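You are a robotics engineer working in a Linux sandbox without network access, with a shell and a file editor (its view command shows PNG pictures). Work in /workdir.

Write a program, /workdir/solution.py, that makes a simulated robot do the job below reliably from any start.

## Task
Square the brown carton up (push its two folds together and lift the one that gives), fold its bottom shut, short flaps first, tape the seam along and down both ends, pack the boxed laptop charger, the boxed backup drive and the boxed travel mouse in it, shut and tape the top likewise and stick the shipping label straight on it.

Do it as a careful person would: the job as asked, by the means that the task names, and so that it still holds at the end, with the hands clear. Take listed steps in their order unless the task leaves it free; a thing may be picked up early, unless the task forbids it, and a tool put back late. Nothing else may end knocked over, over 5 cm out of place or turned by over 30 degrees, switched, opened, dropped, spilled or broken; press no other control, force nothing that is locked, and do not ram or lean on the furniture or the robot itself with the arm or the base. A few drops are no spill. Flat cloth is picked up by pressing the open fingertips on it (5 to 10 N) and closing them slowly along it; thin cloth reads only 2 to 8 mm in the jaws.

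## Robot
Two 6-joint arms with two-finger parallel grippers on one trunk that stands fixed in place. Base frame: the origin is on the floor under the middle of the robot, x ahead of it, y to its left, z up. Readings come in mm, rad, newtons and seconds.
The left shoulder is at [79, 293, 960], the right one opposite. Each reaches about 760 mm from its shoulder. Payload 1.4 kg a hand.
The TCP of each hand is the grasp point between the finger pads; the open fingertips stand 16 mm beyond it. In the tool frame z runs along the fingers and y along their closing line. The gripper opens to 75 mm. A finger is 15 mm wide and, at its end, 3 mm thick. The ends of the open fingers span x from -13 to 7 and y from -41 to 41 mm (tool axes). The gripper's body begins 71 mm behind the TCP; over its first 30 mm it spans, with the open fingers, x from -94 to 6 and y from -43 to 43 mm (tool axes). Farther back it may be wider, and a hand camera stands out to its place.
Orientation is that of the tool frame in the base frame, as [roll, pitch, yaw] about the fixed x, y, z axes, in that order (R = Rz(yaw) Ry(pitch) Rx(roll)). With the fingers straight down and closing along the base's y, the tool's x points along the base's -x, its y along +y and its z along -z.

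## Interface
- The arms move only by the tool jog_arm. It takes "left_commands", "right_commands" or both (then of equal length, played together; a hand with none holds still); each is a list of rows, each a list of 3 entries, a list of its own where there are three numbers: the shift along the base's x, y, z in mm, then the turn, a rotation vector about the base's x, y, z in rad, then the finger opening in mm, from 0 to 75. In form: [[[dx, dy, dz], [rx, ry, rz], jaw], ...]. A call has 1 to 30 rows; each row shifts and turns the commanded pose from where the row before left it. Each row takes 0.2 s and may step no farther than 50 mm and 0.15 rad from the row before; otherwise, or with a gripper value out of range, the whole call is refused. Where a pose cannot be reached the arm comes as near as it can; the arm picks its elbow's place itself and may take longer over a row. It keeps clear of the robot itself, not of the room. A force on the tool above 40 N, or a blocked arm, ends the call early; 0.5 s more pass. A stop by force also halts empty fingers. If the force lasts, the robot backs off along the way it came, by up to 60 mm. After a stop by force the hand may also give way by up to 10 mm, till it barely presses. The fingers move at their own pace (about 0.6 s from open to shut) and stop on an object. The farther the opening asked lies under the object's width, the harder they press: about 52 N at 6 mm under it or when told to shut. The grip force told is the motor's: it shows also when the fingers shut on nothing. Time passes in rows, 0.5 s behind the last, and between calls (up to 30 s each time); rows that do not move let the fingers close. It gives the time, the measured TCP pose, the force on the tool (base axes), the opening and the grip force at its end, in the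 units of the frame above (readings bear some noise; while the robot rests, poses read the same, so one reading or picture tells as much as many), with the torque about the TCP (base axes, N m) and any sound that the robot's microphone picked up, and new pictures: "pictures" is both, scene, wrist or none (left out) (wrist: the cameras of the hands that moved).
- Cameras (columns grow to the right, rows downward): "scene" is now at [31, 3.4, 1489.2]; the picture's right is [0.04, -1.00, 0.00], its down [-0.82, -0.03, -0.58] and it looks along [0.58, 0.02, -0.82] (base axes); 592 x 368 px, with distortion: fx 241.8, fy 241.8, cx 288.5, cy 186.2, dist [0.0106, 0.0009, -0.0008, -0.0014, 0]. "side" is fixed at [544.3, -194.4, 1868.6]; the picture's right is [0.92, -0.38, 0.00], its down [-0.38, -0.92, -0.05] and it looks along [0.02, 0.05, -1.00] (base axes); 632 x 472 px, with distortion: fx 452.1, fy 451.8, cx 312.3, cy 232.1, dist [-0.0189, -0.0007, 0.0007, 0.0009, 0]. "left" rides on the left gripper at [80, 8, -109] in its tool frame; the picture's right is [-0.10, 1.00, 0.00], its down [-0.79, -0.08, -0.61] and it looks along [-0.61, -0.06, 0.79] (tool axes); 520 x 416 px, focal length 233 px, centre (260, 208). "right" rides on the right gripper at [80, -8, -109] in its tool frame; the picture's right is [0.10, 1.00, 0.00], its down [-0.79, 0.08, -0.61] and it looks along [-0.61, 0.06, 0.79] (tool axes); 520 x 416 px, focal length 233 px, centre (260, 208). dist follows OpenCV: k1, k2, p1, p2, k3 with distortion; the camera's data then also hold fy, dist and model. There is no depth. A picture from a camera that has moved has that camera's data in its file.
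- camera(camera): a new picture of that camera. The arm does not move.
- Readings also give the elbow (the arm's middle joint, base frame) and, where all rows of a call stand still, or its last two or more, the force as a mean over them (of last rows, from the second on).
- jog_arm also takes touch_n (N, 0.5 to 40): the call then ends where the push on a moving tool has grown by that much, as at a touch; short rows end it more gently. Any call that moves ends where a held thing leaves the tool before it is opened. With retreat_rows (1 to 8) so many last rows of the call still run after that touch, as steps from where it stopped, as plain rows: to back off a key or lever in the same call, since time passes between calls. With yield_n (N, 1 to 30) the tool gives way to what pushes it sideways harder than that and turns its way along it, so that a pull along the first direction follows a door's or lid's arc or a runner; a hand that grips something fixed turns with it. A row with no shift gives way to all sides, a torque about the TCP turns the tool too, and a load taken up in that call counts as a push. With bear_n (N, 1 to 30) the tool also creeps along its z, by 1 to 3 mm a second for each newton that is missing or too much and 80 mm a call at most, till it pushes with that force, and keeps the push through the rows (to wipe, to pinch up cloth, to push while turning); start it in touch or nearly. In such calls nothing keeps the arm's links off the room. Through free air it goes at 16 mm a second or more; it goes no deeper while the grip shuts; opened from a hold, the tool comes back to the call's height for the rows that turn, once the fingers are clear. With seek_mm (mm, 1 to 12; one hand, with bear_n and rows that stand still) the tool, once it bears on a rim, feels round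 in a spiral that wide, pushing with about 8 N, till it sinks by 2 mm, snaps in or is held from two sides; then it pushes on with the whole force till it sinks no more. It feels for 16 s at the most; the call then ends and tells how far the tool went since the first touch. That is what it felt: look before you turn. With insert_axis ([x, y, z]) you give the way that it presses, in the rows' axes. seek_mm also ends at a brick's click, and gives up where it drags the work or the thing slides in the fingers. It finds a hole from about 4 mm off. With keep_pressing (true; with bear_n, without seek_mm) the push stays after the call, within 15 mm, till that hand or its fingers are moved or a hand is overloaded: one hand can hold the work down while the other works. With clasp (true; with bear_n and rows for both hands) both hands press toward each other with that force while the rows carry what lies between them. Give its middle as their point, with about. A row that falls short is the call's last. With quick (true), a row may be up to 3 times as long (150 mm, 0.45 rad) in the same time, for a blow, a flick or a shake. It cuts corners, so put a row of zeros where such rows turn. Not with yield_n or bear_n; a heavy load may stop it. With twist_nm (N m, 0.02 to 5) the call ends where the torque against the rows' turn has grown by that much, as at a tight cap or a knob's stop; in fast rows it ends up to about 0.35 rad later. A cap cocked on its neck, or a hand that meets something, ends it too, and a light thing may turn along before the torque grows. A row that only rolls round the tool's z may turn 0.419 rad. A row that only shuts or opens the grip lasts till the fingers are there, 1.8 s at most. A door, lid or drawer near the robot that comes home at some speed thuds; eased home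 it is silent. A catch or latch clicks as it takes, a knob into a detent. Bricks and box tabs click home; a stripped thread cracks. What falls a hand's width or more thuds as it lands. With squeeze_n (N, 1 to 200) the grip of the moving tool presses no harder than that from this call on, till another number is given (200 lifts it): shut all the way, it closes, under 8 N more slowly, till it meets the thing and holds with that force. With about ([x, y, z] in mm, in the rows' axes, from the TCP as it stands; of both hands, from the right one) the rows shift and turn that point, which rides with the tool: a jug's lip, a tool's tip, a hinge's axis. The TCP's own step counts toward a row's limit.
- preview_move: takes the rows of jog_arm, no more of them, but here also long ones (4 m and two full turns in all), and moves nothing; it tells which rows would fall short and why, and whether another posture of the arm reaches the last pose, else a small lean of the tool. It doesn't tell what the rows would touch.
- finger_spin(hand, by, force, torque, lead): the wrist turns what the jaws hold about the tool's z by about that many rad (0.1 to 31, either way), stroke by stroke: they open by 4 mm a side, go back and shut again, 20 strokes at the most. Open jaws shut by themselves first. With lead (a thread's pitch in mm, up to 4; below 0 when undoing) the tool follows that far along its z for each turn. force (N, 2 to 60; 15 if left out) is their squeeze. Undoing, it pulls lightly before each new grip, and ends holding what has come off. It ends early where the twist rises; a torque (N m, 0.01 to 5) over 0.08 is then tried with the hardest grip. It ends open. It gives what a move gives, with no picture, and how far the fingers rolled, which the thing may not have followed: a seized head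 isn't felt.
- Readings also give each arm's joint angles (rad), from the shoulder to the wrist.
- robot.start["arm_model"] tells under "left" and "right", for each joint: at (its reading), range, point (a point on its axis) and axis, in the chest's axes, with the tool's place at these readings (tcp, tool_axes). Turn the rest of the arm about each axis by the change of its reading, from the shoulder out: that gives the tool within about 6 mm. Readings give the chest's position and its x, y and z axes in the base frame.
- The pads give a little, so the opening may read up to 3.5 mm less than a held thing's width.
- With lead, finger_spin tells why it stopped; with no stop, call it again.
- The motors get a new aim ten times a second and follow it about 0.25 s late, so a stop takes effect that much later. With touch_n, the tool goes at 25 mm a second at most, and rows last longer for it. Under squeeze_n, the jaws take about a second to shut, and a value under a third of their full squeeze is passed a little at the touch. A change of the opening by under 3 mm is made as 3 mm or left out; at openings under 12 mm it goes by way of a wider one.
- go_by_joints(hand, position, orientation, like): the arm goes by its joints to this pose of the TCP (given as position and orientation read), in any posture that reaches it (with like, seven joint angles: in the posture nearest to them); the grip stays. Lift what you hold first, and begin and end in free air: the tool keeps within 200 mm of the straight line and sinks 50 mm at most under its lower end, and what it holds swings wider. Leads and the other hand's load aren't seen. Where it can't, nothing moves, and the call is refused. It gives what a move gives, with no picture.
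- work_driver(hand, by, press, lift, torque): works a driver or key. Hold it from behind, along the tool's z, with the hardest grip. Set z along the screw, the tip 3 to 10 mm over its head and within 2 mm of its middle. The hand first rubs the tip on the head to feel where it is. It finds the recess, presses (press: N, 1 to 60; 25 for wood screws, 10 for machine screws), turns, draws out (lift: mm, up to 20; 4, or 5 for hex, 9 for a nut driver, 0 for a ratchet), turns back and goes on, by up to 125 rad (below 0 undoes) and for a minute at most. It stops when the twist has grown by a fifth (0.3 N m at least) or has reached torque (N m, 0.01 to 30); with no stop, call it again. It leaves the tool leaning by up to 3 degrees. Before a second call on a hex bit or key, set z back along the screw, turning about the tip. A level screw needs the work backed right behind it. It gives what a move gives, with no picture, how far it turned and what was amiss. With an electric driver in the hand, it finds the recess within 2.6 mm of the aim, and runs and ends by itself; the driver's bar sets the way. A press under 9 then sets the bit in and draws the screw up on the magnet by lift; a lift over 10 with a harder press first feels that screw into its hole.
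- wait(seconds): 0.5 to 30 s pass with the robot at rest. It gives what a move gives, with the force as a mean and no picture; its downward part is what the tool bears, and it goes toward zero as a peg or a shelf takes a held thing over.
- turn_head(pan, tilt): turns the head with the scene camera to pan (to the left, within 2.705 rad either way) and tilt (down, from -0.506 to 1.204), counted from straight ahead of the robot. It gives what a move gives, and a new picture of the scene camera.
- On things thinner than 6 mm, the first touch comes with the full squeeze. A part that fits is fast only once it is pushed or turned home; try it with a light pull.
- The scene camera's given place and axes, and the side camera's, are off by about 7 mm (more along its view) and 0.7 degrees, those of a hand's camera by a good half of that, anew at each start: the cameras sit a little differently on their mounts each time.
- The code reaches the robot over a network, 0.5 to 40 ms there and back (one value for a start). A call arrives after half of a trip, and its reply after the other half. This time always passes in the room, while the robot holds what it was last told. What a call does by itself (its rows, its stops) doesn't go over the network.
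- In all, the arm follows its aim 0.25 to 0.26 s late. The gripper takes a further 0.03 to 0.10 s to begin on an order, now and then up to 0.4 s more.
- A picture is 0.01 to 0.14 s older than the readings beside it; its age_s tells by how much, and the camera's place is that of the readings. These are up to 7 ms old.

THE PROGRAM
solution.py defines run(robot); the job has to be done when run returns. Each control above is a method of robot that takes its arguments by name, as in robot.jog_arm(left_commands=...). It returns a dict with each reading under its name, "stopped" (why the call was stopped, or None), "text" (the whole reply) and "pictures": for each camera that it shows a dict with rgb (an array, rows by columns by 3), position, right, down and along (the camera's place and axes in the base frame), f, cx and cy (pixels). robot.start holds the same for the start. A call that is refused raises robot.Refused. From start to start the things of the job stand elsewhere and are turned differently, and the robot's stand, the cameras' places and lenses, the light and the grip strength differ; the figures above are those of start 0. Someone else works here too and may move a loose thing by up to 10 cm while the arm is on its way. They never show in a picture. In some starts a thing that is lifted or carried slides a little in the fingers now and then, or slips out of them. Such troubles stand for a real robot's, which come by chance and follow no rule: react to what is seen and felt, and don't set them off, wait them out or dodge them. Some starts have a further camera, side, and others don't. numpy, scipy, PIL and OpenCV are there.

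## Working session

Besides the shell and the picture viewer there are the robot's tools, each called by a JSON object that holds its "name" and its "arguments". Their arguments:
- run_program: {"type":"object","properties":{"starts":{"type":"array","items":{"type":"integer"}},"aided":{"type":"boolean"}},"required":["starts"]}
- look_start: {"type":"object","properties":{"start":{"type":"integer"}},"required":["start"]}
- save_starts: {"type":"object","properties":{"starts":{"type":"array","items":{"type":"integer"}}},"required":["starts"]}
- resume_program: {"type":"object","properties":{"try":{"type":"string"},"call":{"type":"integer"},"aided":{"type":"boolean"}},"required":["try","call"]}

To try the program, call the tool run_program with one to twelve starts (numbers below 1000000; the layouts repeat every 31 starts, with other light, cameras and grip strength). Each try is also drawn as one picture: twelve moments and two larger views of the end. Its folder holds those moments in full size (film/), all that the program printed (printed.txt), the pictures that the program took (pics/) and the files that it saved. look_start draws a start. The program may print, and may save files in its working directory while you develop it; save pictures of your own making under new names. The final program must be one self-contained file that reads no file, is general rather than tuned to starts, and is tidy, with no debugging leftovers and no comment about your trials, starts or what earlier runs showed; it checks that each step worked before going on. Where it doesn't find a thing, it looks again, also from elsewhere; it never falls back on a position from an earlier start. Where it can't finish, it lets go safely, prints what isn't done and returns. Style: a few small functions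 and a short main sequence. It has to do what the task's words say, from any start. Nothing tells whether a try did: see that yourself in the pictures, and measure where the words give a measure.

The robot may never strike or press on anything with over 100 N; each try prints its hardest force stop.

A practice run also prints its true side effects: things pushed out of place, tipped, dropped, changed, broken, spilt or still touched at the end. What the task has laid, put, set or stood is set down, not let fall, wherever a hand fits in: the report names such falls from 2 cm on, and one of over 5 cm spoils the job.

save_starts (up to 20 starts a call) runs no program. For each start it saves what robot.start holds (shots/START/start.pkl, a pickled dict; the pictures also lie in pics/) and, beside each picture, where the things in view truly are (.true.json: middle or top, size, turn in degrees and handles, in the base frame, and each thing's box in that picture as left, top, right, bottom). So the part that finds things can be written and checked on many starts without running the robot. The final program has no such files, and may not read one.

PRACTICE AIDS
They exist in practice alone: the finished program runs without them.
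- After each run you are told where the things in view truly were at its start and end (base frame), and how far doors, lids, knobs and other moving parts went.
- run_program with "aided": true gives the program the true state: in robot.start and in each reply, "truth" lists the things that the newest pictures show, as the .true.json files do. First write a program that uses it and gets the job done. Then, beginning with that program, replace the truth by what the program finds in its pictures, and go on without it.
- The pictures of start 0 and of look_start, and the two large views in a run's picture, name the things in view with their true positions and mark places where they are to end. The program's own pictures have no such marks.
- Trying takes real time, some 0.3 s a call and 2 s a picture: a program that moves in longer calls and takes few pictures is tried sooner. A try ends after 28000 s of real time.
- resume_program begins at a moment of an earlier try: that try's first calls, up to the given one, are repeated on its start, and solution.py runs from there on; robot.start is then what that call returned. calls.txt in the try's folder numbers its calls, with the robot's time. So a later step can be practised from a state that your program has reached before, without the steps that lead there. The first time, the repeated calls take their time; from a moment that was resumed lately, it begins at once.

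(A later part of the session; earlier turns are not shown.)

{"name": "run_program", "arguments": {"starts": [68,69,70,71,72,73,74,75,76,77], "aided": true}}

```text
start 68: the program ran to its end; ended at 594 s after 352 calls; force stops 0; side effects: none; picture: runs/155_start68/film.png
truly, at the start (base frame, mm): boxed laptop charger middle [406.0, 197.0, 757.0], turned 102.0 degrees; brown carton inside top [462.0, -101.0, 818.0], turned -79.0 degrees; boxed backup drive middle [515.0, 175.0, 752.0], turned 75.0 degrees; boxed travel mouse middle [494.0, 335.0, 758.0], turned -86.0 degrees; shipping label middle [627.0, 175.0, 815.0], turned -99.0 degrees; brown carton left bottom flap middle [416.0, -79.0, 748.0], turned to 0.0 degrees (shut 90.0, open 0.0); brown carton front bottom flap middle [418.0, -110.0, 742.0], turned to 0.0 degrees (shut 90.0, open 0.0); brown carton left wall middle [494.0, -63.0, 748.0], turned to 2.0 degrees (shut 90.0, open 0.0); brown carton back bottom flap middle [448.0, -257.0, 751.0], turned to 0.0 degrees (shut 90.0, open 0.0); brown carton left top flap middle [573.0, -48.0, 748.0], turned to 0.0 degrees (shut 90.0, open 0.0); brown carton back wall middle [530.0, -240.0, 751.0], turned to 178.0 degrees (shut 90.0, open 0.0); label feeder middle [653.0, 172.0, 777.0], turned -99.0 degrees; brown carton front top flap middle [583.0, -76.0, 742.0], turned to 0.0 degrees (shut 90.0, open 0.0)
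truly, at the end (base frame, mm): brown carton middle [389.0, -199.0, 861.0], turned -50.0 degrees; boxed laptop charger middle [406.0, 197.0, 757.0], turned 102.0 degrees; brown carton inside top [447.0, -149.0, 901.0], turned -50.0 degrees; boxed backup drive middle [515.0, 175.0, 752.0], turned 75.0 degrees; boxed travel mouse middle [494.0, 335.0, 758.0], turned -86.0 degrees; shipping label middle [627.0, 175.0, 815.0], turned -99.0 degrees; red tape gun middle [412.0, -631.0, 769.0], turned 33.0 degrees
truly, parts that move: brown carton left bottom flap turns from 90 (shut) to 0 (open) degrees: 0 at the start, 0 to 91.1 on the way, 87 at the end; brown carton front bottom flap turns from 90 (shut) to 0 (open) degrees: 0 at the start, -7.6 to 90.3 on the way, 51.3 at the end; brown carton left wall turns from 90 (shut) to 0 (open) degrees: 2 at the start, 2 to 135 on the way, 89.9 at the end; brown carton back bottom flap turns from 90 (shut) to 0 (open) degrees: 0 at the start, -24.4 to 90.3 on the way, 51.3 at the end; brown carton left top flap turns from 90 (shut) to 0 (open) degrees: 0 at the start, -0.2 to 0 on the way, -0.2 at the end; brown carton back wall turns from 90 (shut) to 0 (open) degrees: 178 at the start, 45 to 178 on the way, 90.1 at the end; brown carton front top flap turns from 90 (shut) to 0 (open) degrees: 0 at the start, -2.1 to 3.5 on the way, 1.2 at the end; brown carton back top flap turns from 90 (shut) to 0 (open) degrees: 0 at the start, -0.2 to 3.3 on the way, 0.4 at the end

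start 69: the program ran to its end; ended at 1527 s after 936 calls; force stops 0; side effects: none; picture: runs/155_start69/film.png
truly, at the start (base frame, mm): brown carton middle [408.0, -149.0, 742.0], turned -79.0 degrees; boxed laptop charger middle [348.0, 95.0, 757.0], turned -79.0 degrees; brown carton inside top [369.0, -156.0, 818.0], turned -79.0 degrees; boxed backup drive middle [454.0, 88.0, 752.0], turned -91.0 degrees; boxed travel mouse middle [418.0, 230.0, 758.0], turned -144.0 degrees; shipping label middle [581.0, 83.0, 815.0], turned -72.0 degrees; brown carton left bottom flap middle [324.0, -135.0, 748.0], turned to 0.0 degrees (shut 90.0, open 0.0); brown carton front bottom flap middle [326.0, -165.0, 742.0], turned to 0.0 degrees (shut 90.0, open 0.0); brown carton left wall middle [402.0, -119.0, 748.0], turned to 2.0 degrees (shut 90.0, open 0.0); brown carton left top flap middle [480.0, -103.0, 748.0], turned to 0.0 degrees (shut 90.0, open 0.0); brown carton front top flap middle [490.0, -132.0, 742.0], turned to 0.0 degrees (shut 90.0, open 0.0); brown carton back bottom flap middle [355.0, -312.0, 751.0], turned to 0.0 degrees (shut 90.0, open 0.0); brown carton back wall middle [437.0, -295.0, 751.0], turned to 178.0 degrees (shut 90.0, open 0.0); brown carton back top flap middle [520.0, -279.0, 751.0], turned to 0.0 degrees (shut 90.0, open 0.0); label feeder middle [606.0, 91.0, 777.0], turned -72.0 degrees
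truly, at the end (base frame, mm): brown carton middle [521.0, -113.0, 787.0], turned -48.0 degrees; shipping label middle [452.0, -175.0, 835.0], turned -137.0 degrees
truly, parts that move: brown carton left bottom flap turns from 90 (shut) to 0 (open) degrees: 0 at the start, 0 to 94.2 on the way, 89.7 at the end; brown carton front bottom flap turns from 90 (shut) to 0 (open) degrees: 0 at the start, -7.5 to 90.3 on the way, 90 at the end; brown carton left wall turns from 90 (shut) to 0 (open) degrees: 2 at the start, 2 to 135 on the way, 89.9 at the end; brown carton left top flap turns from 90 (shut) to 0 (open) degrees: 0 at the start, 0 to 90.4 on the way, 89.9 at the end; brown carton front top flap turns from 90 (shut) to 0 (open) degrees: 0 at the start, -28.1 to 90.3 on the way, 90.2 at the end; brown carton back bottom flap turns from 90 (shut) to 0 (open) degrees: 0 at the start, -24.9 to 90.3 on the way, 90 at the end; brown carton back wall turns from 90 (shut) to 0 (open) degrees: 178 at the start, 45 to 178 on the way, 90.1 at the end; brown carton back top flap turns from 90 (shut) to 0 (open) degrees: 0 at the start, -8.4 to 90.3 on the way, 90.2 at the end

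start 70: the program ran to its end; ended at 923 s after 563 calls; force stops 0; side effects: none; picture: runs/155_start70/film.png
truly, at the start (base frame, mm): boxed laptop charger middle [416.0, 116.0, 757.0], turned -70.0 degrees; brown carton inside top [428.0, -145.0, 818.0], turned -101.0 degrees; boxed backup drive middle [539.0, 38.0, 752.0], turned 152.0 degrees; boxed travel mouse middle [456.0, 250.0, 758.0], turned -77.0 degrees; shipping label middle [672.0, 68.0, 815.0], turned -84.0 degrees; brown carton back bottom flap middle [355.0, -283.0, 751.0], turned to 0.0 degrees (shut 90.0, open 0.0); brown carton front bottom flap middle [385.0, -136.0, 742.0], turned to 0.0 degrees (shut 90.0, open 0.0); brown carton left bottom flap middle [395.0, -107.0, 748.0], turned to 0.0 degrees (shut 90.0, open 0.0); brown carton back wall middle [437.0, -300.0, 751.0], turned to 178.0 degrees (shut 90.0, open 0.0); brown carton left wall middle [473.0, -123.0, 748.0], turned to 2.0 degrees (shut 90.0, open 0.0); brown carton back top flap middle [520.0, -316.0, 751.0], turned to 0.0 degrees (shut 90.0, open 0.0); brown carton front top flap middle [549.0, -169.0, 742.0], turned to 0.0 degrees (shut 90.0, open 0.0); brown carton left top flap middle [551.0, -139.0, 748.0], turned to 0.0 degrees (shut 90.0, open 0.0); label feeder middle [698.0, 71.0, 777.0], turned -84.0 degrees
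truly, at the end (base frame, mm): brown carton middle [514.0, -118.0, 787.0], turned -48.0 degrees; boxed laptop charger middle [401.0, 22.0, 757.0], turned 60.0 degrees; brown carton inside top [457.0, -170.0, 748.0], turned -48.0 degrees; boxed backup drive middle [570.0, 105.0, 752.0], turned 154.0 degrees; boxed travel mouse middle [456.0, 250.0, 758.0], turned -77.0 degrees; shipping label middle [672.0, 68.0, 815.0], turned -84.0 degrees
truly, parts that move: brown carton back bottom flap turns from 90 (shut) to 0 (open) degrees: 0 at the start, -24.2 to 90.3 on the way, 90.2 at the end; brown carton front bottom flap turns from 90 (shut) to 0 (open) degrees: 0 at the start, -7.7 to 90.3 on the way, 90.2 at the end; brown carton left bottom flap turns from 90 (shut) to 0 (open) degrees: 0 at the start, 0 to 94.3 on the way, 89.9 at the end; brown carton back wall turns from 90 (shut) to 0 (open) degrees: 178 at the start, 45 to 178 on the way, 90.1 at the end; brown carton left wall turns from 90 (shut) to 0 (open) degrees: 2 at the start, 2 to 135 on the way, 89.9 at the end; brown carton back top flap turns from 90 (shut) to 0 (open) degrees: 0 at the start, -0.1 to 4.2 on the way, 1 at the end; brown carton front top flap turns from 90 (shut) to 0 (open) degrees: 0 at the start, -26 to 3.4 on the way, -7.2 at the end; brown carton left top flap turns from 90 (shut) to 0 (open) degrees: 0 at the start, 0 to 0 on the way, 0 at the end

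start 71: the program ran to its end; ended at 1526 s after 949 calls; force stops 0; side effects: none; picture: runs/155_start71/film.png
truly, at the start (base frame, mm): brown carton middle [480.0, -138.0, 742.0], turned -53.0 degrees; boxed laptop charger middle [412.0, 84.0, 757.0], turned -99.0 degrees; brown carton inside top [448.0, -162.0, 818.0], turned -53.0 degrees; boxed backup drive middle [546.0, 54.0, 752.0], turned -34.0 degrees; boxed travel mouse middle [464.0, 217.0, 758.0], turned -104.0 degrees; shipping label middle [662.0, 112.0, 815.0], turned -94.0 degrees; brown carton left bottom flap middle [398.0, -163.0, 748.0], turned to 0.0 degrees (shut 90.0, open 0.0); brown carton front bottom flap middle [413.0, -189.0, 742.0], turned to 0.0 degrees (shut 90.0, open 0.0); brown carton left wall middle [462.0, -114.0, 748.0], turned to 2.0 degrees (shut 90.0, open 0.0); brown carton left top flap middle [525.0, -66.0, 748.0], turned to 0.0 degrees (shut 90.0, open 0.0); brown carton front top flap middle [547.0, -88.0, 742.0], turned to 0.0 degrees (shut 90.0, open 0.0); brown carton back bottom flap middle [504.0, -308.0, 751.0], turned to 0.0 degrees (shut 90.0, open 0.0); brown carton back wall middle [571.0, -258.0, 751.0], turned to 178.0 degrees (shut 90.0, open 0.0); brown carton back top flap middle [637.0, -207.0, 751.0], turned to 0.0 degrees (shut 90.0, open 0.0); label feeder middle [688.0, 110.0, 777.0], turned -94.0 degrees
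truly, at the end (base frame, mm): brown carton middle [534.0, -117.0, 787.0], turned -48.0 degrees; shipping label middle [462.0, -179.0, 835.0], turned -138.0 degrees
truly, parts that move: brown carton left bottom flap turns from 90 (shut) to 0 (open) degrees: 0 at the start, 0 to 92.8 on the way, 89.7 at the end; brown carton front bottom flap turns from 90 (shut) to 0 (open) degrees: 0 at the start, -7.1 to 90.3 on the way, 90 at the end; brown carton left wall turns from 90 (shut) to 0 (open) degrees: 2 at the start, 2 to 135 on the way, 89.9 at the end; brown carton left top flap turns from 90 (shut) to 0 (open) degrees: 0 at the start, 0 to 91.7 on the way, 89.9 at the end; brown carton front top flap turns from 90 (shut) to 0 (open) degrees: 0 at the start, -24.8 to 90.3 on the way, 90.2 at the end; brown carton back bottom flap turns from 90 (shut) to 0 (open) degrees: 0 at the start, -23.5 to 90.3 on the way, 90 at the end; brown carton back wall turns from 90 (shut) to 0 (open) degrees: 178 at the start, 45 to 178 on the way, 90.1 at the end; brown carton back top flap turns from 90 (shut) to 0 (open) degrees: 0 at the start, -7.3 to 90.3 on the way, 90.2 at the end

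start 72: the program ran to its end; ended at 1511 s after 945 calls; force stops 0; side effects: none; picture: runs/155_start72/film.png
truly, at the start (base frame, mm): brown carton middle [447.0, -160.0, 742.0], turned -64.0 degrees; boxed laptop charger middle [304.0, 87.0, 757.0], turned -78.0 degrees; brown carton inside top [412.0, -178.0, 818.0], turned -64.0 degrees; boxed backup drive middle [443.0, 138.0, 752.0], turned 143.0 degrees; boxed travel mouse middle [356.0, 258.0, 758.0], turned 0.0 degrees; shipping label middle [562.0, 112.0, 815.0], turned -83.0 degrees; brown carton left bottom flap middle [362.0, -169.0, 748.0], turned to 0.0 degrees (shut 90.0, open 0.0); brown carton front bottom flap middle [372.0, -197.0, 742.0], turned to 0.0 degrees (shut 90.0, open 0.0); brown carton left wall middle [434.0, -133.0, 748.0], turned to 2.0 degrees (shut 90.0, open 0.0); brown carton left top flap middle [505.0, -97.0, 748.0], turned to 0.0 degrees (shut 90.0, open 0.0); brown carton front top flap middle [522.0, -123.0, 742.0], turned to 0.0 degrees (shut 90.0, open 0.0); brown carton back bottom flap middle [439.0, -331.0, 751.0], turned to 0.0 degrees (shut 90.0, open 0.0); brown carton back wall middle [514.0, -294.0, 751.0], turned to 178.0 degrees (shut 90.0, open 0.0); brown carton back top flap middle [589.0, -257.0, 751.0], turned to 0.0 degrees (shut 90.0, open 0.0); label feeder middle [588.0, 116.0, 777.0], turned -83.0 degrees; red tape gun middle [423.0, -536.0, 769.0], turned 9.0 degrees
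truly, at the end (base frame, mm): brown carton middle [531.0, -118.0, 787.0], turned -49.0 degrees; shipping label middle [461.0, -178.0, 835.0], turned -140.0 degrees
truly, parts that move: brown carton left bottom flap turns from 90 (shut) to 0 (open) degrees: 0 at the start, 0 to 93.7 on the way, 89.7 at the end; brown carton front bottom flap turns from 90 (shut) to 0 (open) degrees: 0 at the start, -7.2 to 90.3 on the way, 90.1 at the end; brown carton left wall turns from 90 (shut) to 0 (open) degrees: 2 at the start, 2 to 135 on the way, 89.9 at the end; brown carton left top flap turns from 90 (shut) to 0 (open) degrees: 0 at the start, 0 to 91.6 on the way, 89.9 at the end; brown carton front top flap turns from 90 (shut) to 0 (open) degrees: 0 at the start, -25.8 to 90.3 on the way, 90.2 at the end; brown carton back bottom flap turns from 90 (shut) to 0 (open) degrees: 0 at the start, -23.5 to 90.3 on the way, 90 at the end; brown carton back wall turns from 90 (shut) to 0 (open) degrees: 178 at the start, 45 to 178 on the way, 90.1 at the end; brown carton back top flap turns from 90 (shut) to 0 (open) degrees: 0 at the start, -7.8 to 90.3 on the way, 90.2 at the end

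start 73: the program ran to its end; ended at 1571 s after 974 calls; force stops 0; side effects: none; picture: runs/155_start73/film.png
truly, at the start (base frame, mm): boxed laptop charger middle [429.0, 26.0, 757.0], turned -103.0 degrees; brown carton inside top [460.0, -165.0, 818.0], turned -90.0 degrees; boxed backup drive middle [540.0, 77.0, 752.0], turned -45.0 degrees; boxed travel mouse middle [443.0, 225.0, 758.0], turned -153.0 degrees; shipping label middle [664.0, 70.0, 815.0], turned -90.0 degrees; brown carton left bottom flap middle [420.0, -135.0, 748.0], turned to 0.0 degrees (shut 90.0, open 0.0); brown carton front bottom flap middle [416.0, -165.0, 742.0], turned to 0.0 degrees (shut 90.0, open 0.0); brown carton left wall middle [500.0, -135.0, 748.0], turned to 2.0 degrees (shut 90.0, open 0.0); brown carton back bottom flap middle [416.0, -315.0, 751.0], turned to 0.0 degrees (shut 90.0, open 0.0); brown carton back wall middle [500.0, -315.0, 751.0], turned to 178.0 degrees (shut 90.0, open 0.0); brown carton left top flap middle [580.0, -135.0, 748.0], turned to 0.0 degrees (shut 90.0, open 0.0); brown carton front top flap middle [584.0, -165.0, 742.0], turned to 0.0 degrees (shut 90.0, open 0.0); brown carton back top flap middle [584.0, -315.0, 751.0], turned to 0.0 degrees (shut 90.0, open 0.0); label feeder middle [690.0, 70.0, 777.0], turned -90.0 degrees
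truly, at the end (base frame, mm): brown carton middle [530.0, -115.0, 787.0], turned -48.0 degrees; boxed laptop charger middle [446.0, -195.0, 764.0], turned -48.0 degrees; shipping label middle [457.0, -178.0, 835.0], turned -138.0 degrees
truly, parts that move: brown carton left bottom flap turns from 90 (shut) to 0 (open) degrees: 0 at the start, 0 to 92.1 on the way, 89.7 at the end; brown carton front bottom flap turns from 90 (shut) to 0 (open) degrees: 0 at the start, -7.4 to 90.3 on the way, 90 at the end; brown carton left wall turns from 90 (shut) to 0 (open) degrees: 2 at the start, 2 to 135 on the way, 89.9 at the end; brown carton back bottom flap turns from 90 (shut) to 0 (open) degrees: 0 at the start, -24.5 to 90.3 on the way, 90 at the end; brown carton back wall turns from 90 (shut) to 0 (open) degrees: 178 at the start, 45 to 178 on the way, 90.1 at the end; brown carton left top flap turns from 90 (shut) to 0 (open) degrees: 0 at the start, 0 to 91 on the way, 89.9 at the end; brown carton front top flap turns from 90 (shut) to 0 (open) degrees: 0 at the start, -25.8 to 90.3 on the way, 90.2 at the end; brown carton back top flap turns from 90 (shut) to 0 (open) degrees: 0 at the start, -7.2 to 90.3 on the way, 90.2 at the end

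start 74: the program ran to its end; ended at 1488 s after 933 calls; force stops 0; side effects: none; picture: runs/155_start74/film.png
truly, at the start (base frame, mm): brown carton middle [476.0, -158.0, 742.0], turned -77.0 degrees; boxed laptop charger middle [404.0, 138.0, 757.0], turned -96.0 degrees; brown carton inside top [437.0, -167.0, 818.0], turned -77.0 degrees; boxed backup drive middle [529.0, 126.0, 752.0], turned 94.0 degrees; boxed travel mouse middle [494.0, 333.0, 758.0], turned 24.0 degrees; shipping label middle [664.0, 144.0, 815.0], turned -99.0 degrees; brown carton left bottom flap middle [391.0, -146.0, 748.0], turned to 0.0 degrees (shut 90.0, open 0.0); brown carton front bottom flap middle [394.0, -176.0, 742.0], turned to 0.0 degrees (shut 90.0, open 0.0); brown carton left wall middle [469.0, -129.0, 748.0], turned to 2.0 degrees (shut 90.0, open 0.0); brown carton back bottom flap middle [427.0, -323.0, 751.0], turned to 0.0 degrees (shut 90.0, open 0.0); brown carton back wall middle [509.0, -304.0, 751.0], turned to 178.0 degrees (shut 90.0, open 0.0); brown carton left top flap middle [547.0, -111.0, 748.0], turned to 0.0 degrees (shut 90.0, open 0.0); brown carton front top flap middle [558.0, -140.0, 742.0], turned to 0.0 degrees (shut 90.0, open 0.0); brown carton back top flap middle [591.0, -286.0, 751.0], turned to 0.0 degrees (shut 90.0, open 0.0); red tape gun middle [515.0, -484.0, 769.0], turned -5.0 degrees
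truly, at the end (base frame, mm): brown carton middle [524.0, -114.0, 787.0], turned -48.0 degrees; shipping label middle [450.0, -174.0, 835.0], turned -138.0 degrees
truly, parts that move: brown carton left bottom flap turns from 90 (shut) to 0 (open) degrees: 0 at the start, 0 to 91.1 on the way, 89.7 at the end; brown carton front bottom flap turns from 90 (shut) to 0 (open) degrees: 0 at the start, -7.3 to 90.3 on the way, 90 at the end; brown carton left wall turns from 90 (shut) to 0 (open) degrees: 2 at the start, 2 to 135 on the way, 89.9 at the end; brown carton back bottom flap turns from 90 (shut) to 0 (open) degrees: 0 at the start, -23.6 to 90.3 on the way, 90 at the end; brown carton back wall turns from 90 (shut) to 0 (open) degrees: 178 at the start, 45 to 178 on the way, 90.1 at the end; brown carton left top flap turns from 90 (shut) to 0 (open) degrees: 0 at the start, 0 to 90 on the way, 89.8 at the end; brown carton front top flap turns from 90 (shut) to 0 (open) degrees: 0 at the start, -24.1 to 90.3 on the way, 90.2 at the end; brown carton back top flap turns from 90 (shut) to 0 (open) degrees: 0 at the start, -6.8 to 90.3 on the way, 90.2 at the end

start 75: the program ran to its end; ended at 328 s after 173 calls; force stops 1, the hardest at 42 N; side effects: none; picture: runs/155_start75/film.png
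truly, at the start (base frame, mm): boxed laptop charger middle [324.0, 47.0, 757.0], turned -87.0 degrees; brown carton inside top [420.0, -121.0, 818.0], turned -131.0 degrees; boxed backup drive middle [408.0, 85.0, 752.0], turned -102.0 degrees; boxed travel mouse middle [334.0, 256.0, 758.0], turned -113.0 degrees; shipping label middle [535.0, 115.0, 815.0], turned -72.0 degrees; brown carton back bottom flap middle [288.0, -204.0, 751.0], turned to 0.0 degrees (shut 90.0, open 0.0); brown carton front bottom flap middle [387.0, -92.0, 742.0], turned to 0.0 degrees (shut 90.0, open 0.0); brown carton right bottom flap middle [271.0, -230.0, 744.0], turned to -0.0 degrees (shut 90.0, open 0.0); brown carton left bottom flap middle [410.0, -72.0, 748.0], turned to 0.0 degrees (shut 90.0, open 0.0); brown carton back wall middle [351.0, -260.0, 751.0], turned to 178.0 degrees (shut 90.0, open 0.0); brown carton left wall middle [470.0, -125.0, 748.0], turned to 2.0 degrees (shut 90.0, open 0.0); brown carton back top flap middle [414.0, -315.0, 751.0], turned to 0.0 degrees (shut 90.0, open 0.0); label feeder middle [560.0, 123.0, 777.0], turned -72.0 degrees; brown carton front top flap middle [513.0, -203.0, 742.0], turned to 0.0 degrees (shut 90.0, open 0.0); brown carton left top flap middle [530.0, -177.0, 748.0], turned to 0.0 degrees (shut 90.0, open 0.0)
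truly, at the end (base frame, mm): brown carton middle [454.0, -47.0, 742.0], turned -97.0 degrees; boxed laptop charger middle [310.0, 124.0, 757.0], turned -75.0 degrees; brown carton inside top [415.0, -43.0, 818.0], turned -97.0 degrees; boxed backup drive middle [408.0, 120.0, 752.0], turned -92.0 degrees; boxed travel mouse middle [334.0, 256.0, 758.0], turned -113.0 degrees; shipping label middle [535.0, 115.0, 815.0], turned -72.0 degrees; brown carton back bottom flap middle [357.0, -159.0, 833.0], turned to 0.5 degrees (shut 90.0, open 0.0); brown carton back wall middle [440.0, -168.0, 833.0], turned to 144.3 degrees (shut 90.0, open 0.0); brown carton right bottom flap middle [356.0, -204.0, 786.0], turned to -0.1 degrees (shut 90.0, open 0.0); brown carton back top flap middle [524.0, -178.0, 833.0], turned to 0.0 degrees (shut 90.0, open 0.0); brown carton front bottom flap middle [371.0, -38.0, 742.0], turned to 0.1 degrees (shut 90.0, open 0.0); brown carton left bottom flap middle [380.0, 6.0, 788.0], turned to 1.5 degrees (shut 90.0, open 0.0); brown carton left wall middle [459.0, -2.0, 789.0], turned to 35.7 degrees (shut 90.0, open 0.0); brown carton left top flap middle [539.0, -12.0, 788.0], turned to 1.3 degrees (shut 90.0, open 0.0); brown carton front top flap middle [538.0, -57.0, 742.0], turned to 0.3 degrees (shut 90.0, open 0.0); label feeder middle [560.0, 123.0, 777.0], turned -72.0 degrees
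truly, parts that move: brown carton back bottom flap turns from 90 (shut) to 0 (open) degrees: 0 at the start, 0 to 0.5 on the way, 0.5 at the end; brown carton front bottom flap turns from 90 (shut) to 0 (open) degrees: 0 at the start, 0 to 0.1 on the way, 0.1 at the end; brown carton right bottom flap turns from 90 (shut) to 0 (open) degrees: -0 at the start, -0.1 to -0 on the way, -0.1 at the end; brown carton left bottom flap turns from 90 (shut) to 0 (open) degrees: 0 at the start, 0 to 1.5 on the way, 1.5 at the end; brown carton back wall turns from 90 (shut) to 0 (open) degrees: 178 at the start, 89 to 178 on the way, 144.3 at the end; brown carton left wall turns from 90 (shut) to 0 (open) degrees: 2 at the start, 2 to 91 on the way, 35.7 at the end; brown carton back top flap turns from 90 (shut) to 0 (open) degrees: 0 at the start, 0 to 0 on the way, 0 at the end; brown carton front top flap turns from 90 (shut) to 0 (open) degrees: 0 at the start, 0 to 0.8 on the way, 0.3 at the end

start 76: the program ran to its end; ended at 1458 s after 917 calls; force stops 0; side effects: none; picture: runs/155_start76/film.png
truly, at the start (base frame, mm): brown carton middle [484.0, -190.0, 742.0], turned -74.0 degrees; boxed laptop charger middle [393.0, 28.0, 757.0], turned 89.0 degrees; brown carton inside top [446.0, -200.0, 818.0], turned -74.0 degrees; boxed backup drive middle [477.0, 105.0, 752.0], turned -92.0 degrees; boxed travel mouse middle [433.0, 233.0, 758.0], turned -145.0 degrees; shipping label middle [626.0, 91.0, 815.0], turned -52.0 degrees; brown carton left bottom flap middle [399.0, -182.0, 748.0], turned to 0.0 degrees (shut 90.0, open 0.0); brown carton front bottom flap middle [404.0, -212.0, 742.0], turned to 0.0 degrees (shut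 90.0, open 0.0); brown carton left wall middle [476.0, -161.0, 748.0], turned to 2.0 degrees (shut 90.0, open 0.0); brown carton back bottom flap middle [444.0, -357.0, 751.0], turned to 0.0 degrees (shut 90.0, open 0.0); brown carton left top flap middle [553.0, -139.0, 748.0], turned to 0.0 degrees (shut 90.0, open 0.0); brown carton front top flap middle [565.0, -167.0, 742.0], turned to 0.0 degrees (shut 90.0, open 0.0); brown carton back wall middle [525.0, -334.0, 751.0], turned to 178.0 degrees (shut 90.0, open 0.0); brown carton back top flap middle [606.0, -311.0, 751.0], turned to 0.0 degrees (shut 90.0, open 0.0); label feeder middle [647.0, 107.0, 777.0], turned -52.0 degrees
truly, at the end (base frame, mm): brown carton middle [607.0, -13.0, 787.0], turned -51.0 degrees; shipping label middle [627.0, 91.0, 815.0], turned -52.0 degrees
truly, parts that move: brown carton left bottom flap turns from 90 (shut) to 0 (open) degrees: 0 at the start, 0 to 92.4 on the way, 89.7 at the end; brown carton front bottom flap turns from 90 (shut) to 0 (open) degrees: 0 at the start, -7.5 to 90.3 on the way, 90 at the end; brown carton left wall turns from 90 (shut) to 0 (open) degrees: 2 at the start, 2 to 135 on the way, 89.9 at the end; brown carton back bottom flap turns from 90 (shut) to 0 (open) degrees: 0 at the start, -24.6 to 90.3 on the way, 90 at the end; brown carton left top flap turns from 90 (shut) to 0 (open) degrees: 0 at the start, 0 to 90.1 on the way, 89.9 at the end; brown carton front top flap turns from 90 (shut) to 0 (open) degrees: 0 at the start, -25.2 to 90.3 on the way, 90.2 at the end; brown carton back wall turns from 90 (shut) to 0 (open) degrees: 178 at the start, 45 to 178 on the way, 90.1 at the end; brown carton back top flap turns from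 90 (shut) to 0 (open) degrees: 0 at the start, -8.3 to 90.3 on the way, 90.2 at the end

start 77: the program ran to its end; ended at 809 s after 448 calls; force stops 0; side effects: none; picture: runs/155_start77/film.png
truly, at the start (base frame, mm): brown carton middle [453.0, -184.0, 742.0], turned -91.0 degrees; boxed laptop charger middle [398.0, 52.0, 757.0], turned 169.0 degrees; brown carton inside top [414.0, -183.0, 818.0], turned -91.0 degrees; boxed backup drive middle [531.0, 102.0, 752.0], turned -108.0 degrees; boxed travel mouse middle [486.0, 245.0, 758.0], turned 10.0 degrees; shipping label middle [672.0, 63.0, 815.0], turned -91.0 degrees; brown carton front bottom flap middle [369.0, -182.0, 742.0], turned to 0.0 degrees (shut 90.0, open 0.0); brown carton left bottom flap middle [374.0, -152.0, 748.0], turned to 0.0 degrees (shut 90.0, open 0.0); brown carton back bottom flap middle [367.0, -332.0, 751.0], turned to 0.0 degrees (shut 90.0, open 0.0); brown carton left wall middle [454.0, -154.0, 748.0], turned to 2.0 degrees (shut 90.0, open 0.0); brown carton back wall middle [451.0, -334.0, 751.0], turned to 178.0 degrees (shut 90.0, open 0.0); brown carton left top flap middle [534.0, -155.0, 748.0], turned to 0.0 degrees (shut 90.0, open 0.0); brown carton front top flap middle [537.0, -185.0, 742.0], turned to 0.0 degrees (shut 90.0, open 0.0); brown carton back top flap middle [535.0, -335.0, 751.0], turned to 0.0 degrees (shut 90.0, open 0.0); label feeder middle [698.0, 63.0, 777.0], turned -91.0 degrees
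truly, at the end (base frame, mm): brown carton middle [402.0, -218.0, 861.0], turned -49.0 degrees; boxed laptop charger middle [398.0, 52.0, 757.0], turned 169.0 degrees; brown carton inside top [460.0, -168.0, 901.0], turned -49.0 degrees; boxed backup drive middle [531.0, 102.0, 752.0], turned -108.0 degrees; boxed travel mouse middle [486.0, 245.0, 758.0], turned 10.0 degrees; shipping label middle [672.0, 63.0, 815.0], turned -91.0 degrees; brown carton front bottom flap middle [424.0, -198.0, 931.0], turned to 51.6 degrees (shut 90.0, open 0.0); brown carton back bottom flap middle [495.0, -137.0, 931.0], turned to 51.6 degrees (shut 90.0, open 0.0); brown carton right bottom flap middle [505.0, -219.0, 905.0], turned to 87.1 degrees (shut 90.0, open 0.0)
truly, parts that move: brown carton front bottom flap turns from 90 (shut) to 0 (open) degrees: 0 at the start, -7.3 to 90.3 on the way, 51.6 at the end; brown carton left bottom flap turns from 90 (shut) to 0 (open) degrees: 0 at the start, 0 to 92.9 on the way, 87.1 at the end; brown carton back bottom flap turns from 90 (shut) to 0 (open) degrees: 0 at the start, -24.3 to 90.3 on the way, 51.6 at the end; brown carton left wall turns from 90 (shut) to 0 (open) degrees: 2 at the start, 2 to 135 on the way, 89.9 at the end; brown carton back wall turns from 90 (shut) to 0 (open) degrees: 178 at the start, 45 to 178 on the way, 90.1 at the end; brown carton left top flap turns from 90 (shut) to 0 (open) degrees: 0 at the start, 0 to 0 on the way, -0 at the end; brown carton front top flap turns from 90 (shut) to 0 (open) degrees: 0 at the start, -1.9 to 3.2 on the way, 0.8 at the end; brown carton back top flap turns from 90 (shut) to 0 (open) degrees: 0 at the start, -0.1 to 4.6 on the way, 0.5 at the end
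```

```bash
cd /workdir; tools/sm 155 "FAILED|RETRY|RELOC|SHORT|TROUBLE" | cut -c1-210
```

```text
== 155_start68 4 fold the long bottom flaps call 314 t 525.2
FAILED Trouble('the tape does not stick') [('steps', 147), ('tape_seam', 2094), ('<genexpr>', 2094), ('tape_once', 2080), ('run_tape', 2056), ('lay', 1969)]
== 155_start69 12 put the tape gun back call 936 t 1526.6
== 155_start70 6 turn the carton over call 454 t 743.9
 # RETRY charger the right hand finds no room
 # RETRY charger the right hand finds no room
 # RETRY charger the right hand finds no room
FAILED NoRoom('the right hand finds no room') [('steps', 147), ('pack_all', 2279), ('persist', 1186), ('pack', 2269), ('pick_item', 2212), ('pick_path', 2205)]
== 155_start71 12 put the tape gun back call 949 t 1526.1
 # SHORT row 13: joint 4 at its end (1 is at the shoulder); short by 13 mm
== 155_start72 12 put the tape gun back call 945 t 1511.4
 TROUBLE stopped in row 5 (right hand): the held thing left the tool; the commanded pose is now the measured [] [array([397, 3, 949])]
 # RETRY drive stopped in row 5 (right hand): the held thing left the tool; the commanded pose is now the measured one
== 155_start73 12 put the tape gun back call 974 t 1571.4
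 # RETRY carton the carton does not give
 # RETRY charger the charger has been moved
== 155_start74 12 put the tape gun back call 933 t 1487.6
== 155_start75 1 square the carton up call 168 t 314.8
 TROUBLE stopped in row 15 (right hand): the force on the tool passed its limit at 42 N (the readings are fro [] [array([445, -154, 876])]
 # RELOCATE [441.5 -170.5 -93.4 87. ] [475. -215. -93.4 87. ]
FAILED Trouble('the flap is not in the fingers') [('steps', 147), ('stand_tube', 1600), ('tip_up', 1575)]
== 155_start76 12 put the tape gun back call 917 t 1458.1
== 155_start77 4 fold the long bottom flaps call 286 t 477.5
 TROUBLE stopped in row 8 (right hand): the held thing left the tool; the commanded pose is now the measured [] [array([407, -647, 840])]
 # RETRY gun stopped in row 8 (right hand): the held thing left the tool; the commanded pose is now the measured one
 TROUBLE stopped in row 8 (right hand): the held thing left the tool; the commanded pose is now the measured [] [array([403, -653, 835])]
 # RETRY gun stopped in row 8 (right hand): the held thing left the tool; the commanded pose is now the measured one
 TROUBLE stopped in row 3 (right hand): the held thing left the tool; the commanded pose is now the measured [] [array([601, -304, 1138])]
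 # RETRY taping
 # RETRY gun the right hand finds no room
 # RETRY gun the right hand finds no room
 # RETRY gun the right hand finds no room
 # RETRY gun the right hand finds no room
 # RETRY gun the right hand finds no room
FAILED Trouble('the gun is not to be found') [('steps', 147), ('tape_seam', 2094), ('<genexpr>', 2094), ('tape_once', 2078), ('persist', 1185), ('recover', 1175)]
```

```bash
cd /workdir && tools/seg 155_start68 "MARK 4" "FAILED" 130 | grep -vE "ease|^go:|lay_gun|grip_gun" | head -30; echo; tools/seg 155_start77 "TROUBLE stopped in row 3" "FAILED" 130 | grep -E "pin|heard|ease|drag|tip|spin" | head -12;  grep -B12 "TROUBLE stopped in row 3" runs/155_start77/log.txt | cut -c1-120
```

```text
MARK 4 fold the long bottom flaps call 314 t 525.2
 # confirm gun 0.74 [423.1 -608.3 33.1] [425. -610. 30.]
 # fit confirm gun 0.80 [422.8 -608.6 31.7] 
 # swing 20 [518.3 -474.5 996.7]
bring_gun:2032 549 r [602 -313 1004] e [0 -2 8] [0 0 0] F [-2 1 -5] g22 
 # hub [55 133] [0 5]
run_tape:2053 553 r [543 -273 859] e [-5 -1 -2] [0 1 0] F [4 -2 -3] g22 
bear_down:1999 554 l [426 -134 903] e [-6 3 -6] [0 1 0] F [1 -1 28] g43 
 # -126.5 -47 miss [5 -3 -2] [0 0 0] [0 0 0] [-4 2 -3]
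 # -126.5 -47 miss [-3 1 5] [-3 2 1] [0 0 0] [3 -3 -5]
 # -126.5 -47 miss [2 -1 2] [-1 1 -2] [0 0 0] [-3 0 -4]
 # -120.5 -47 miss [2 0 -4] [0 2 -2] [0 0 0] [-6 0 -3]
 # -120.5 -47 miss [3 1 0] [0 2 0] [1 0 0] [-6 0 -5]
 # -120.5 -38.5 miss [2 1 -1] [0 1 0] [3 0 0] [-7 1 -6]
 # -120.5 -30 miss [0 1 2] [0 1 1] [4 0 0] [-6 -1 -5]
 # -120.5 -21.5 miss [0 1 4] [0 0 0] [4 0 0] [-4 -1 -6]
 # -120.5 -13 miss [1 1 2] [0 0 -2] [4 0 0] [-3 0 -6]
 # -120.5 -13 miss [-2 -1 -3] [0 -1 -4] [5 0 0] [-6 2 -3]
 # heard []
withdraw:1691 567 l [431 -138 924] e [-1 -1 0] [0 0 0] F [1 0 3] g43 
withdraw:1692 568 l [409 -113 978] e [0 -2 -3] [0 0 0] F [2 -1 1] g43 
take_gun_:2046 577 r [562 -288 983] e [0 0 4] [0 0 -1] F [-2 1 -7] g22 
 # swing 20 [518.3 -474.5 996.7]
put_gun_b:2040 587 r [353 -681 797] e [1 1 8] [-1 -2 1] F [-2 3 -4] g22 
FAILED Trouble('the tape does not stick') [('steps', 147), ('tape_seam', 2094), ('<genexpr>', 2094), ('tape_once', 2080), ('run_ta

 # RETRY taping
 # ease right 25 (15, 45, 0)
 # pin gun 0.82 0.18 [800.1 -423.6 117.2] 0
 # ease right -291 (117, 90, 0)
 # ease right -105 (0, 20, -120)
 # ease right -28 (-9, 26, 0)
 # ease right 25 (16, 45, 0)
 # pin gun 0.82 0.17 [800.3 -423.7 117.2] 0
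 # ease right -291 (117, 90, 0)
 # ease right -106 (0, 20, -120)
 # ease right -29 (-9, 26, 0)
 # ease right 25 (16, 45, 0)
   # -120.5 -47.0 miss [2 2 0] [0 1 2] [-1  0  0] [-6  0 -5]
   # -120.5 -38.5 miss [ 3  1 -2] [0 0 2] [0 0 0] [-5  0 -5]
   # -120.5 -30.0 miss [2 0 0] [ 0 -1  3] [2 0 0] [-6  1 -6]
   # -120.5 -21.5 miss [0 0 1] [ 0 -1  3] [3 0 0] [-5  0 -6]
   # -120.5 -13.0 miss [1 0 1] [ 0 -1  2] [3 0 0] [-5  0 -6]
   # -120.5 -13.0 miss [-3  1  6] [ 0 -1  1] [4 0 0] [ 0 -1 -6]
   # heard ['rip', 'rip', 'rip']
   # -121.5 8 miss [ 6 -2 -2] [ 2 -2 -2] [2 0 0] [-3  2 -4]
bear_down:1999 625 l [ 433 -135  913] e [ 1 -1 -3] [0 0 0] F [ 0 -2 12] g42 
   # fit glance carton 0.57 [ 465.7 -173.9  130.6    0.1   87.6   88.4   90.7   90.7] 
   ~ heard: snap, thud
   ? stopped in row 3 (right hand): the held thing left the tool; the commanded pose is now the measured one
  TROUBLE stopped in row 3 (right hand): the held thing left the tool; the commanded pose is now the measured  [] [array
```

```bash
cd /workdir && cat src/72_label.py; tools/seg 155_start76 "MARK 10" "MARK 11" 140 | head -50
```

```text
# ---------------------------------------------------------------- the label

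LABEL_LONG, LABEL_WIDE, FEEDER_TOP, OFF_SEAM = 114.0, 76.0, 75.0, 18.0


def label_aim(point, heading, slope, grasp, jaw=None, along=2.0):
    """The hand on the end of a label that points along a heading and down; a place along the label is at point."""
    return Aim(point, reaching(heading, slope) @ grasp, jaw, at=along * grasp[2])


def peel_path(bot, grasp):
    origin, _, v = placed(bot.belief['feeder'])
    end, heading = origin - LABEL_LONG / 2 * v + FEEDER_TOP * Z, heading_of(v)
    return [label_aim(end + out * v + up * Z, heading, 20, grasp, jaw) for out, up, jaw in
            ((-56, 20, 30), (0, 0, 30), (-20, 6, 0), (-80, 46, 0), (-90, 110, 0))]


def on_top(bot, along, across, up=0.0):
    """A point over the shut carton, measured from the middle of the label's place."""
    origin, u, v = placed(bot.belief['carton'])
    return origin + along * u + (OFF_SEAM + across) * v + (UPRIGHT + BOARD / 2 + up) * Z


def lay_path(bot, grasp):
    """Aims that touch the label's free end down, and then draw the open fingers off it."""
    heading = bot.belief['carton'][2] - 180
    return [label_aim(on_top(bot, back - LABEL_LONG / 2, 0, up), heading, slope, grasp, jaw, LABEL_LONG + 2)
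            for back, up, slope, jaw in ((0, 50, 25, 0), (0, 8, 25, 0), (0, 0, 15, 0), (40, 8, 15, 12), (70, 50, 25, 12))]


def label_grasp(bot):
    grasps = [turn(Z, roll) @ turn(Y, lean) for lean in (0, 12, -12, 24, -24, 36, -36) for roll in (90, -90)]
    walls = obstacles(bot, touched=['feeder', 'carton'])
    aims = choose(bot, 'left', (peel_path(bot, grasp) + lay_path(bot, grasp) for grasp in grasps), [walls], enough=12)
    return reaching(bot.belief['feeder'][2] + 90, 20).T @ aims[0].tool


def take_label(bot):
    """Pinch the end of the label that overhangs the feeder, and draw it off; gives the grasp."""
    go(bot, 'right', REST)
    look_at(bot, 'left', on_bench(bot.belief['feeder'], FEEDER_TOP))
    confirm(bot, 'feeder', 'left')
    grasp = label_grasp(bot)
    go(bot, 'left', peel_path(bot, grasp)[0])
    glance(bot, ['scene', 'left'], 'feeder', [3, 3, 2])
    aims = peel_path(bot, grasp)
    lead = bot.arrive('left', aims[1])
    bot.show('at label', 'left')
    bot.grip('left', 0)
    bot.move(5, left=aims[2]._replace(point=aims[2].point + lead))
    bot.move(8, left=aims[3:])
    outline = list(product((-LABEL_WIDE / 2, LABEL_WIDE / 2), (-10, 10), np.linspace(0, LABEL_LONG, 4)))
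    bot.loads['left'] = Load(bulk=np.array(outline)[:, [1, 0, 2]] @ grasp)
    bot.show('label')
    return grasp


def dab(bot, aim):
    bot.move(15, hold=0, right=[aim._replace(point=aim.point + up * Z) for up in (10, 3)])
    bot.move(right=aim._replace(force=-12 * Z))
    bot.move(hold=0, right=aim._replace(point=aim.point + 10 * Z))


def stick_label(bot, grasp):
    """Lay the label along the seam, pin its free end, let go, and press it on all over."""
    go(bot, 'left', lay_path(bot, grasp)[0])
    glance(bot, CAMERAS, 'carton', [4, 4, 2, 0.3, 1, 1, 1, 1])
    aims, along = lay_path(bot, grasp), level(bot.belief['carton'][2])
    pin = choose(bot, 'right', ([Aim(on_top(bot, -38, 0, up), tool, 0) for up in (45, 12, 0)] for tool in TOOLS
                                if tool[2, 2] < -0.7 and -0.2 < along @ tool[:, 2] < 0.3),
                 [obstacles(bot, touched=['carton'])], aims[2:3], 20)
    bot.move(10, left=aims[1])
    bot.arrive('left', aims[2], 8)
    bot.loads['left'] = Load()
    go(bot, 'right', pin[0])
    bot.move(8, right=pin[1:])
    bot.move(right=bot.shifted('right', force=-8 * Z))
    bot.show('pinned', 'left')
    bot.grip('left', 12)
    bot.move(8, left=aims[3:])
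    bot.show('laid', 'left')
    go(bot, 'left', REST)
    bot.move(right=pin[0])
    spots = [(place, across) for place in (-19, 0, 19) for across in (0, 14, 28, -14, -28)]
    aims = choose(bot, 'right', ([Aim(on_top(bot, *spot), tool, 54) for spot in spots]
                                 for tool in straddling(along, (80, 70, 60))), [obstacles(bot, ['carton'])])
    go(bot, 'right', aims[0]._replace(point=aims[0].point + 45 * Z))
    for aim in aims:
        dab(bot, aim)
    withdraw(bot, 'right')
    go(bot, 'right', REST)


def label_carton(bot):
    stick_label(bot, persist(bot, 'feeder', ['left'], take_label))
MARK 10 tape the top call 810 t 1302.4
go:952 1306 r [440 -303 1329] e [0 -3 -9] [-1 1 0] F [-1 0 -1] g75 
 # ease left 25 (-46, 55, 0)
go:952 1308 l [528 194 1037] e [3 5 4] [0 -1 1] F [0 0 0] g75 
 # confirm feeder 0.68 [624.4 88.2 -52. ] [625. 90. -48.]
 # fit confirm feeder 0.32 [624.1 88.1 -52.7] 
 # ease left -4 (0, 16, -102)
go:951 1318 l [548 24 912] e [0 3 2] [1 1 -1] F [0 0 1] g75 
go:952 1319 l [540 23 866] e [6 4 31] [-3 -4 1] F [-4 3 8] g30 
 # ANCHOR left [6.1 3.8 30.6]
 # fit glance feeder 0.22 [624. 88.8 -53.1] 
arrive:717 1324 l [584 44 867] e [5 -10 52] [-8 -9 -1] F [-8 0 14] g29 
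arrive:720 1326 l [582 51 865] e [7 -11 58] [-9 -10 -1] F [-2 -2 13] g30 
 > at label [624 -6 787] yaw -58 tilt 90 btf=90.2 ftf=90.2 ltf=89.9 lw=89.9 rtf=89.9 
take_labe:2331 1327 l [581 53 859] e [7 -9 52] [-9 -9 -1] F [-2 -2 13] g0 
take_labe:2332 1329 l [567 53 844] e [9 3 31] [-5 -6 2] F [2 1 5] g0 
take_labe:2333 1333 l [507 -2 925] e [0 -2 0] [0 0 -1] F [0 -1 -1] g0 !!2
 > label [607 -13 787] yaw -51 tilt 90 btf=90.2 ftf=90.2 ltf=89.9 lw=89.9 rtf=89.9 
go:952 1337 l [484 -177 889] e [4 0 3] [0 0 1] F [-2 0 0] g0 
 # fit glance carton 0.17 [464.5 -125.4 129.4 0. 81.7 80.7 90.8 89.7] ERR along 3.8 across -104 yaw 0.5
 # ease right 20 (40, 80, -60)
stick_lab:2354 1341 l [491 -180 848] e [4 0 4] [0 0 1] F [-2 1 1] g0 
arrive:717 1342 l [489 -179 837] e [2 2 0] [1 0 0] F [-1 0 1] g0 
arrive:720 1344 l [487 -181 837] e [2 1 1] [0 -1 0] F [1 -1 1] g0 
go:952 1349 r [479 -169 886] e [4 -3 5] [0 -1 -1] F [-1 -1 0] g0 
stick_lab:2358 1351 r [474 -170 839] e [-1 -4 3] [0 0 0] F [0 0 1] g0 
stick_lab:2359 1352 r [469 -169 833] e [-5 -3 -4] [1 1 0] F [0 0 1] g0 
 > pinned [607 -13 787] yaw -51 tilt 90 btf=90.2 ftf=90.2 ltf=89.9 lw=89.9 rtf=89.9 
stick_lab:2361 1353 l [487 -181 836] e [3 1 0] [0 0 0] F [-1 1 1] g12 
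stick_lab:2362 1357 l [439 -127 884] e [-3 -1 -2] [0 1 0] F [-1 0 -2] g12 
 > laid [607 -13 787] yaw -51 tilt 90 btf=90.2 ftf=90.2 ltf=89.9 lw=89.9 rtf=89.9 
go:952 1362 l [442 295 1340] e [2 -5 2] [-1 -1 -1] F [0 0 -1] g12 
stick_lab:2365 1364 r [475 -166 877] e [1 0 -4] [1 0 0] F [0 0 -1] g0 
 # ease right 25 (39, 80, 0)
go:952 1367 r [463 -153 884] e [0 -2 3] [1 -1 1] F [-2 0 1] g54 
dab:2341 1368 r [460 -154 844] e [-3 -3 5] [0 0 0] F [-1 -1 1] g54 
dab:2342 1369 r [456 -156 831] e [-7 -4 -6] [0 1 0] F [0 0 0] g54 
dab:2343 1370 r [462 -153 843] e [0 -2 -3] [0 0 0] F [0 0 -2] g54 
dab:2341 1371 r [447 -164 839] e [-5 -4 -1] [0 1 0] F [2 1 0] g54 
dab:2342 1373 r [445 -166 829] e [-7 -6 -7] [0 1 0] F [-3 0 0] g54 
dab:2343 1374 r [450 -162 843] e [-2 -1 -4] [0 0 0] F [0 0 -1] g54 
dab:2341 1375 r [436 -173 837] e [-5 -4 -2] [0 1 0] F [2 0 1] g54 
dab:2342 1376 r [434 -174 829] e [-7 -5 -8] [0 1 0] F [0 0 0] g54 
dab:2343 1377 r [441 -171 841] e [0 -1 -5] [0 0 0] F [0 0 -2] g54 
dab:2341 1378 r [475 -145 843] e [1 -2 4] [1 -1 0] F [0 0 2] g54 
dab:2342 1380 r [468 -147 830] e [-5 -5 -6] [0 1 0] F [0 0 0] g54 
dab:2343 1381 r [473 -144 843] e [-1 -2 -3] [0 0 0] F [1 0 -1] g54 
dab:2341 1382 r [483 -136 841] e [-1 -2 2] [1 0 0] F [-1 -1 0] g54 
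dab:2342 1383 r [475 -139 828] e [-9 -5 -9] [0 1 0] F [0 0 1] g54 
dab:2343 1384 r [484 -135 842] e [0 -2 -4] [0 0 0] F [1 -1 0] g54 
```

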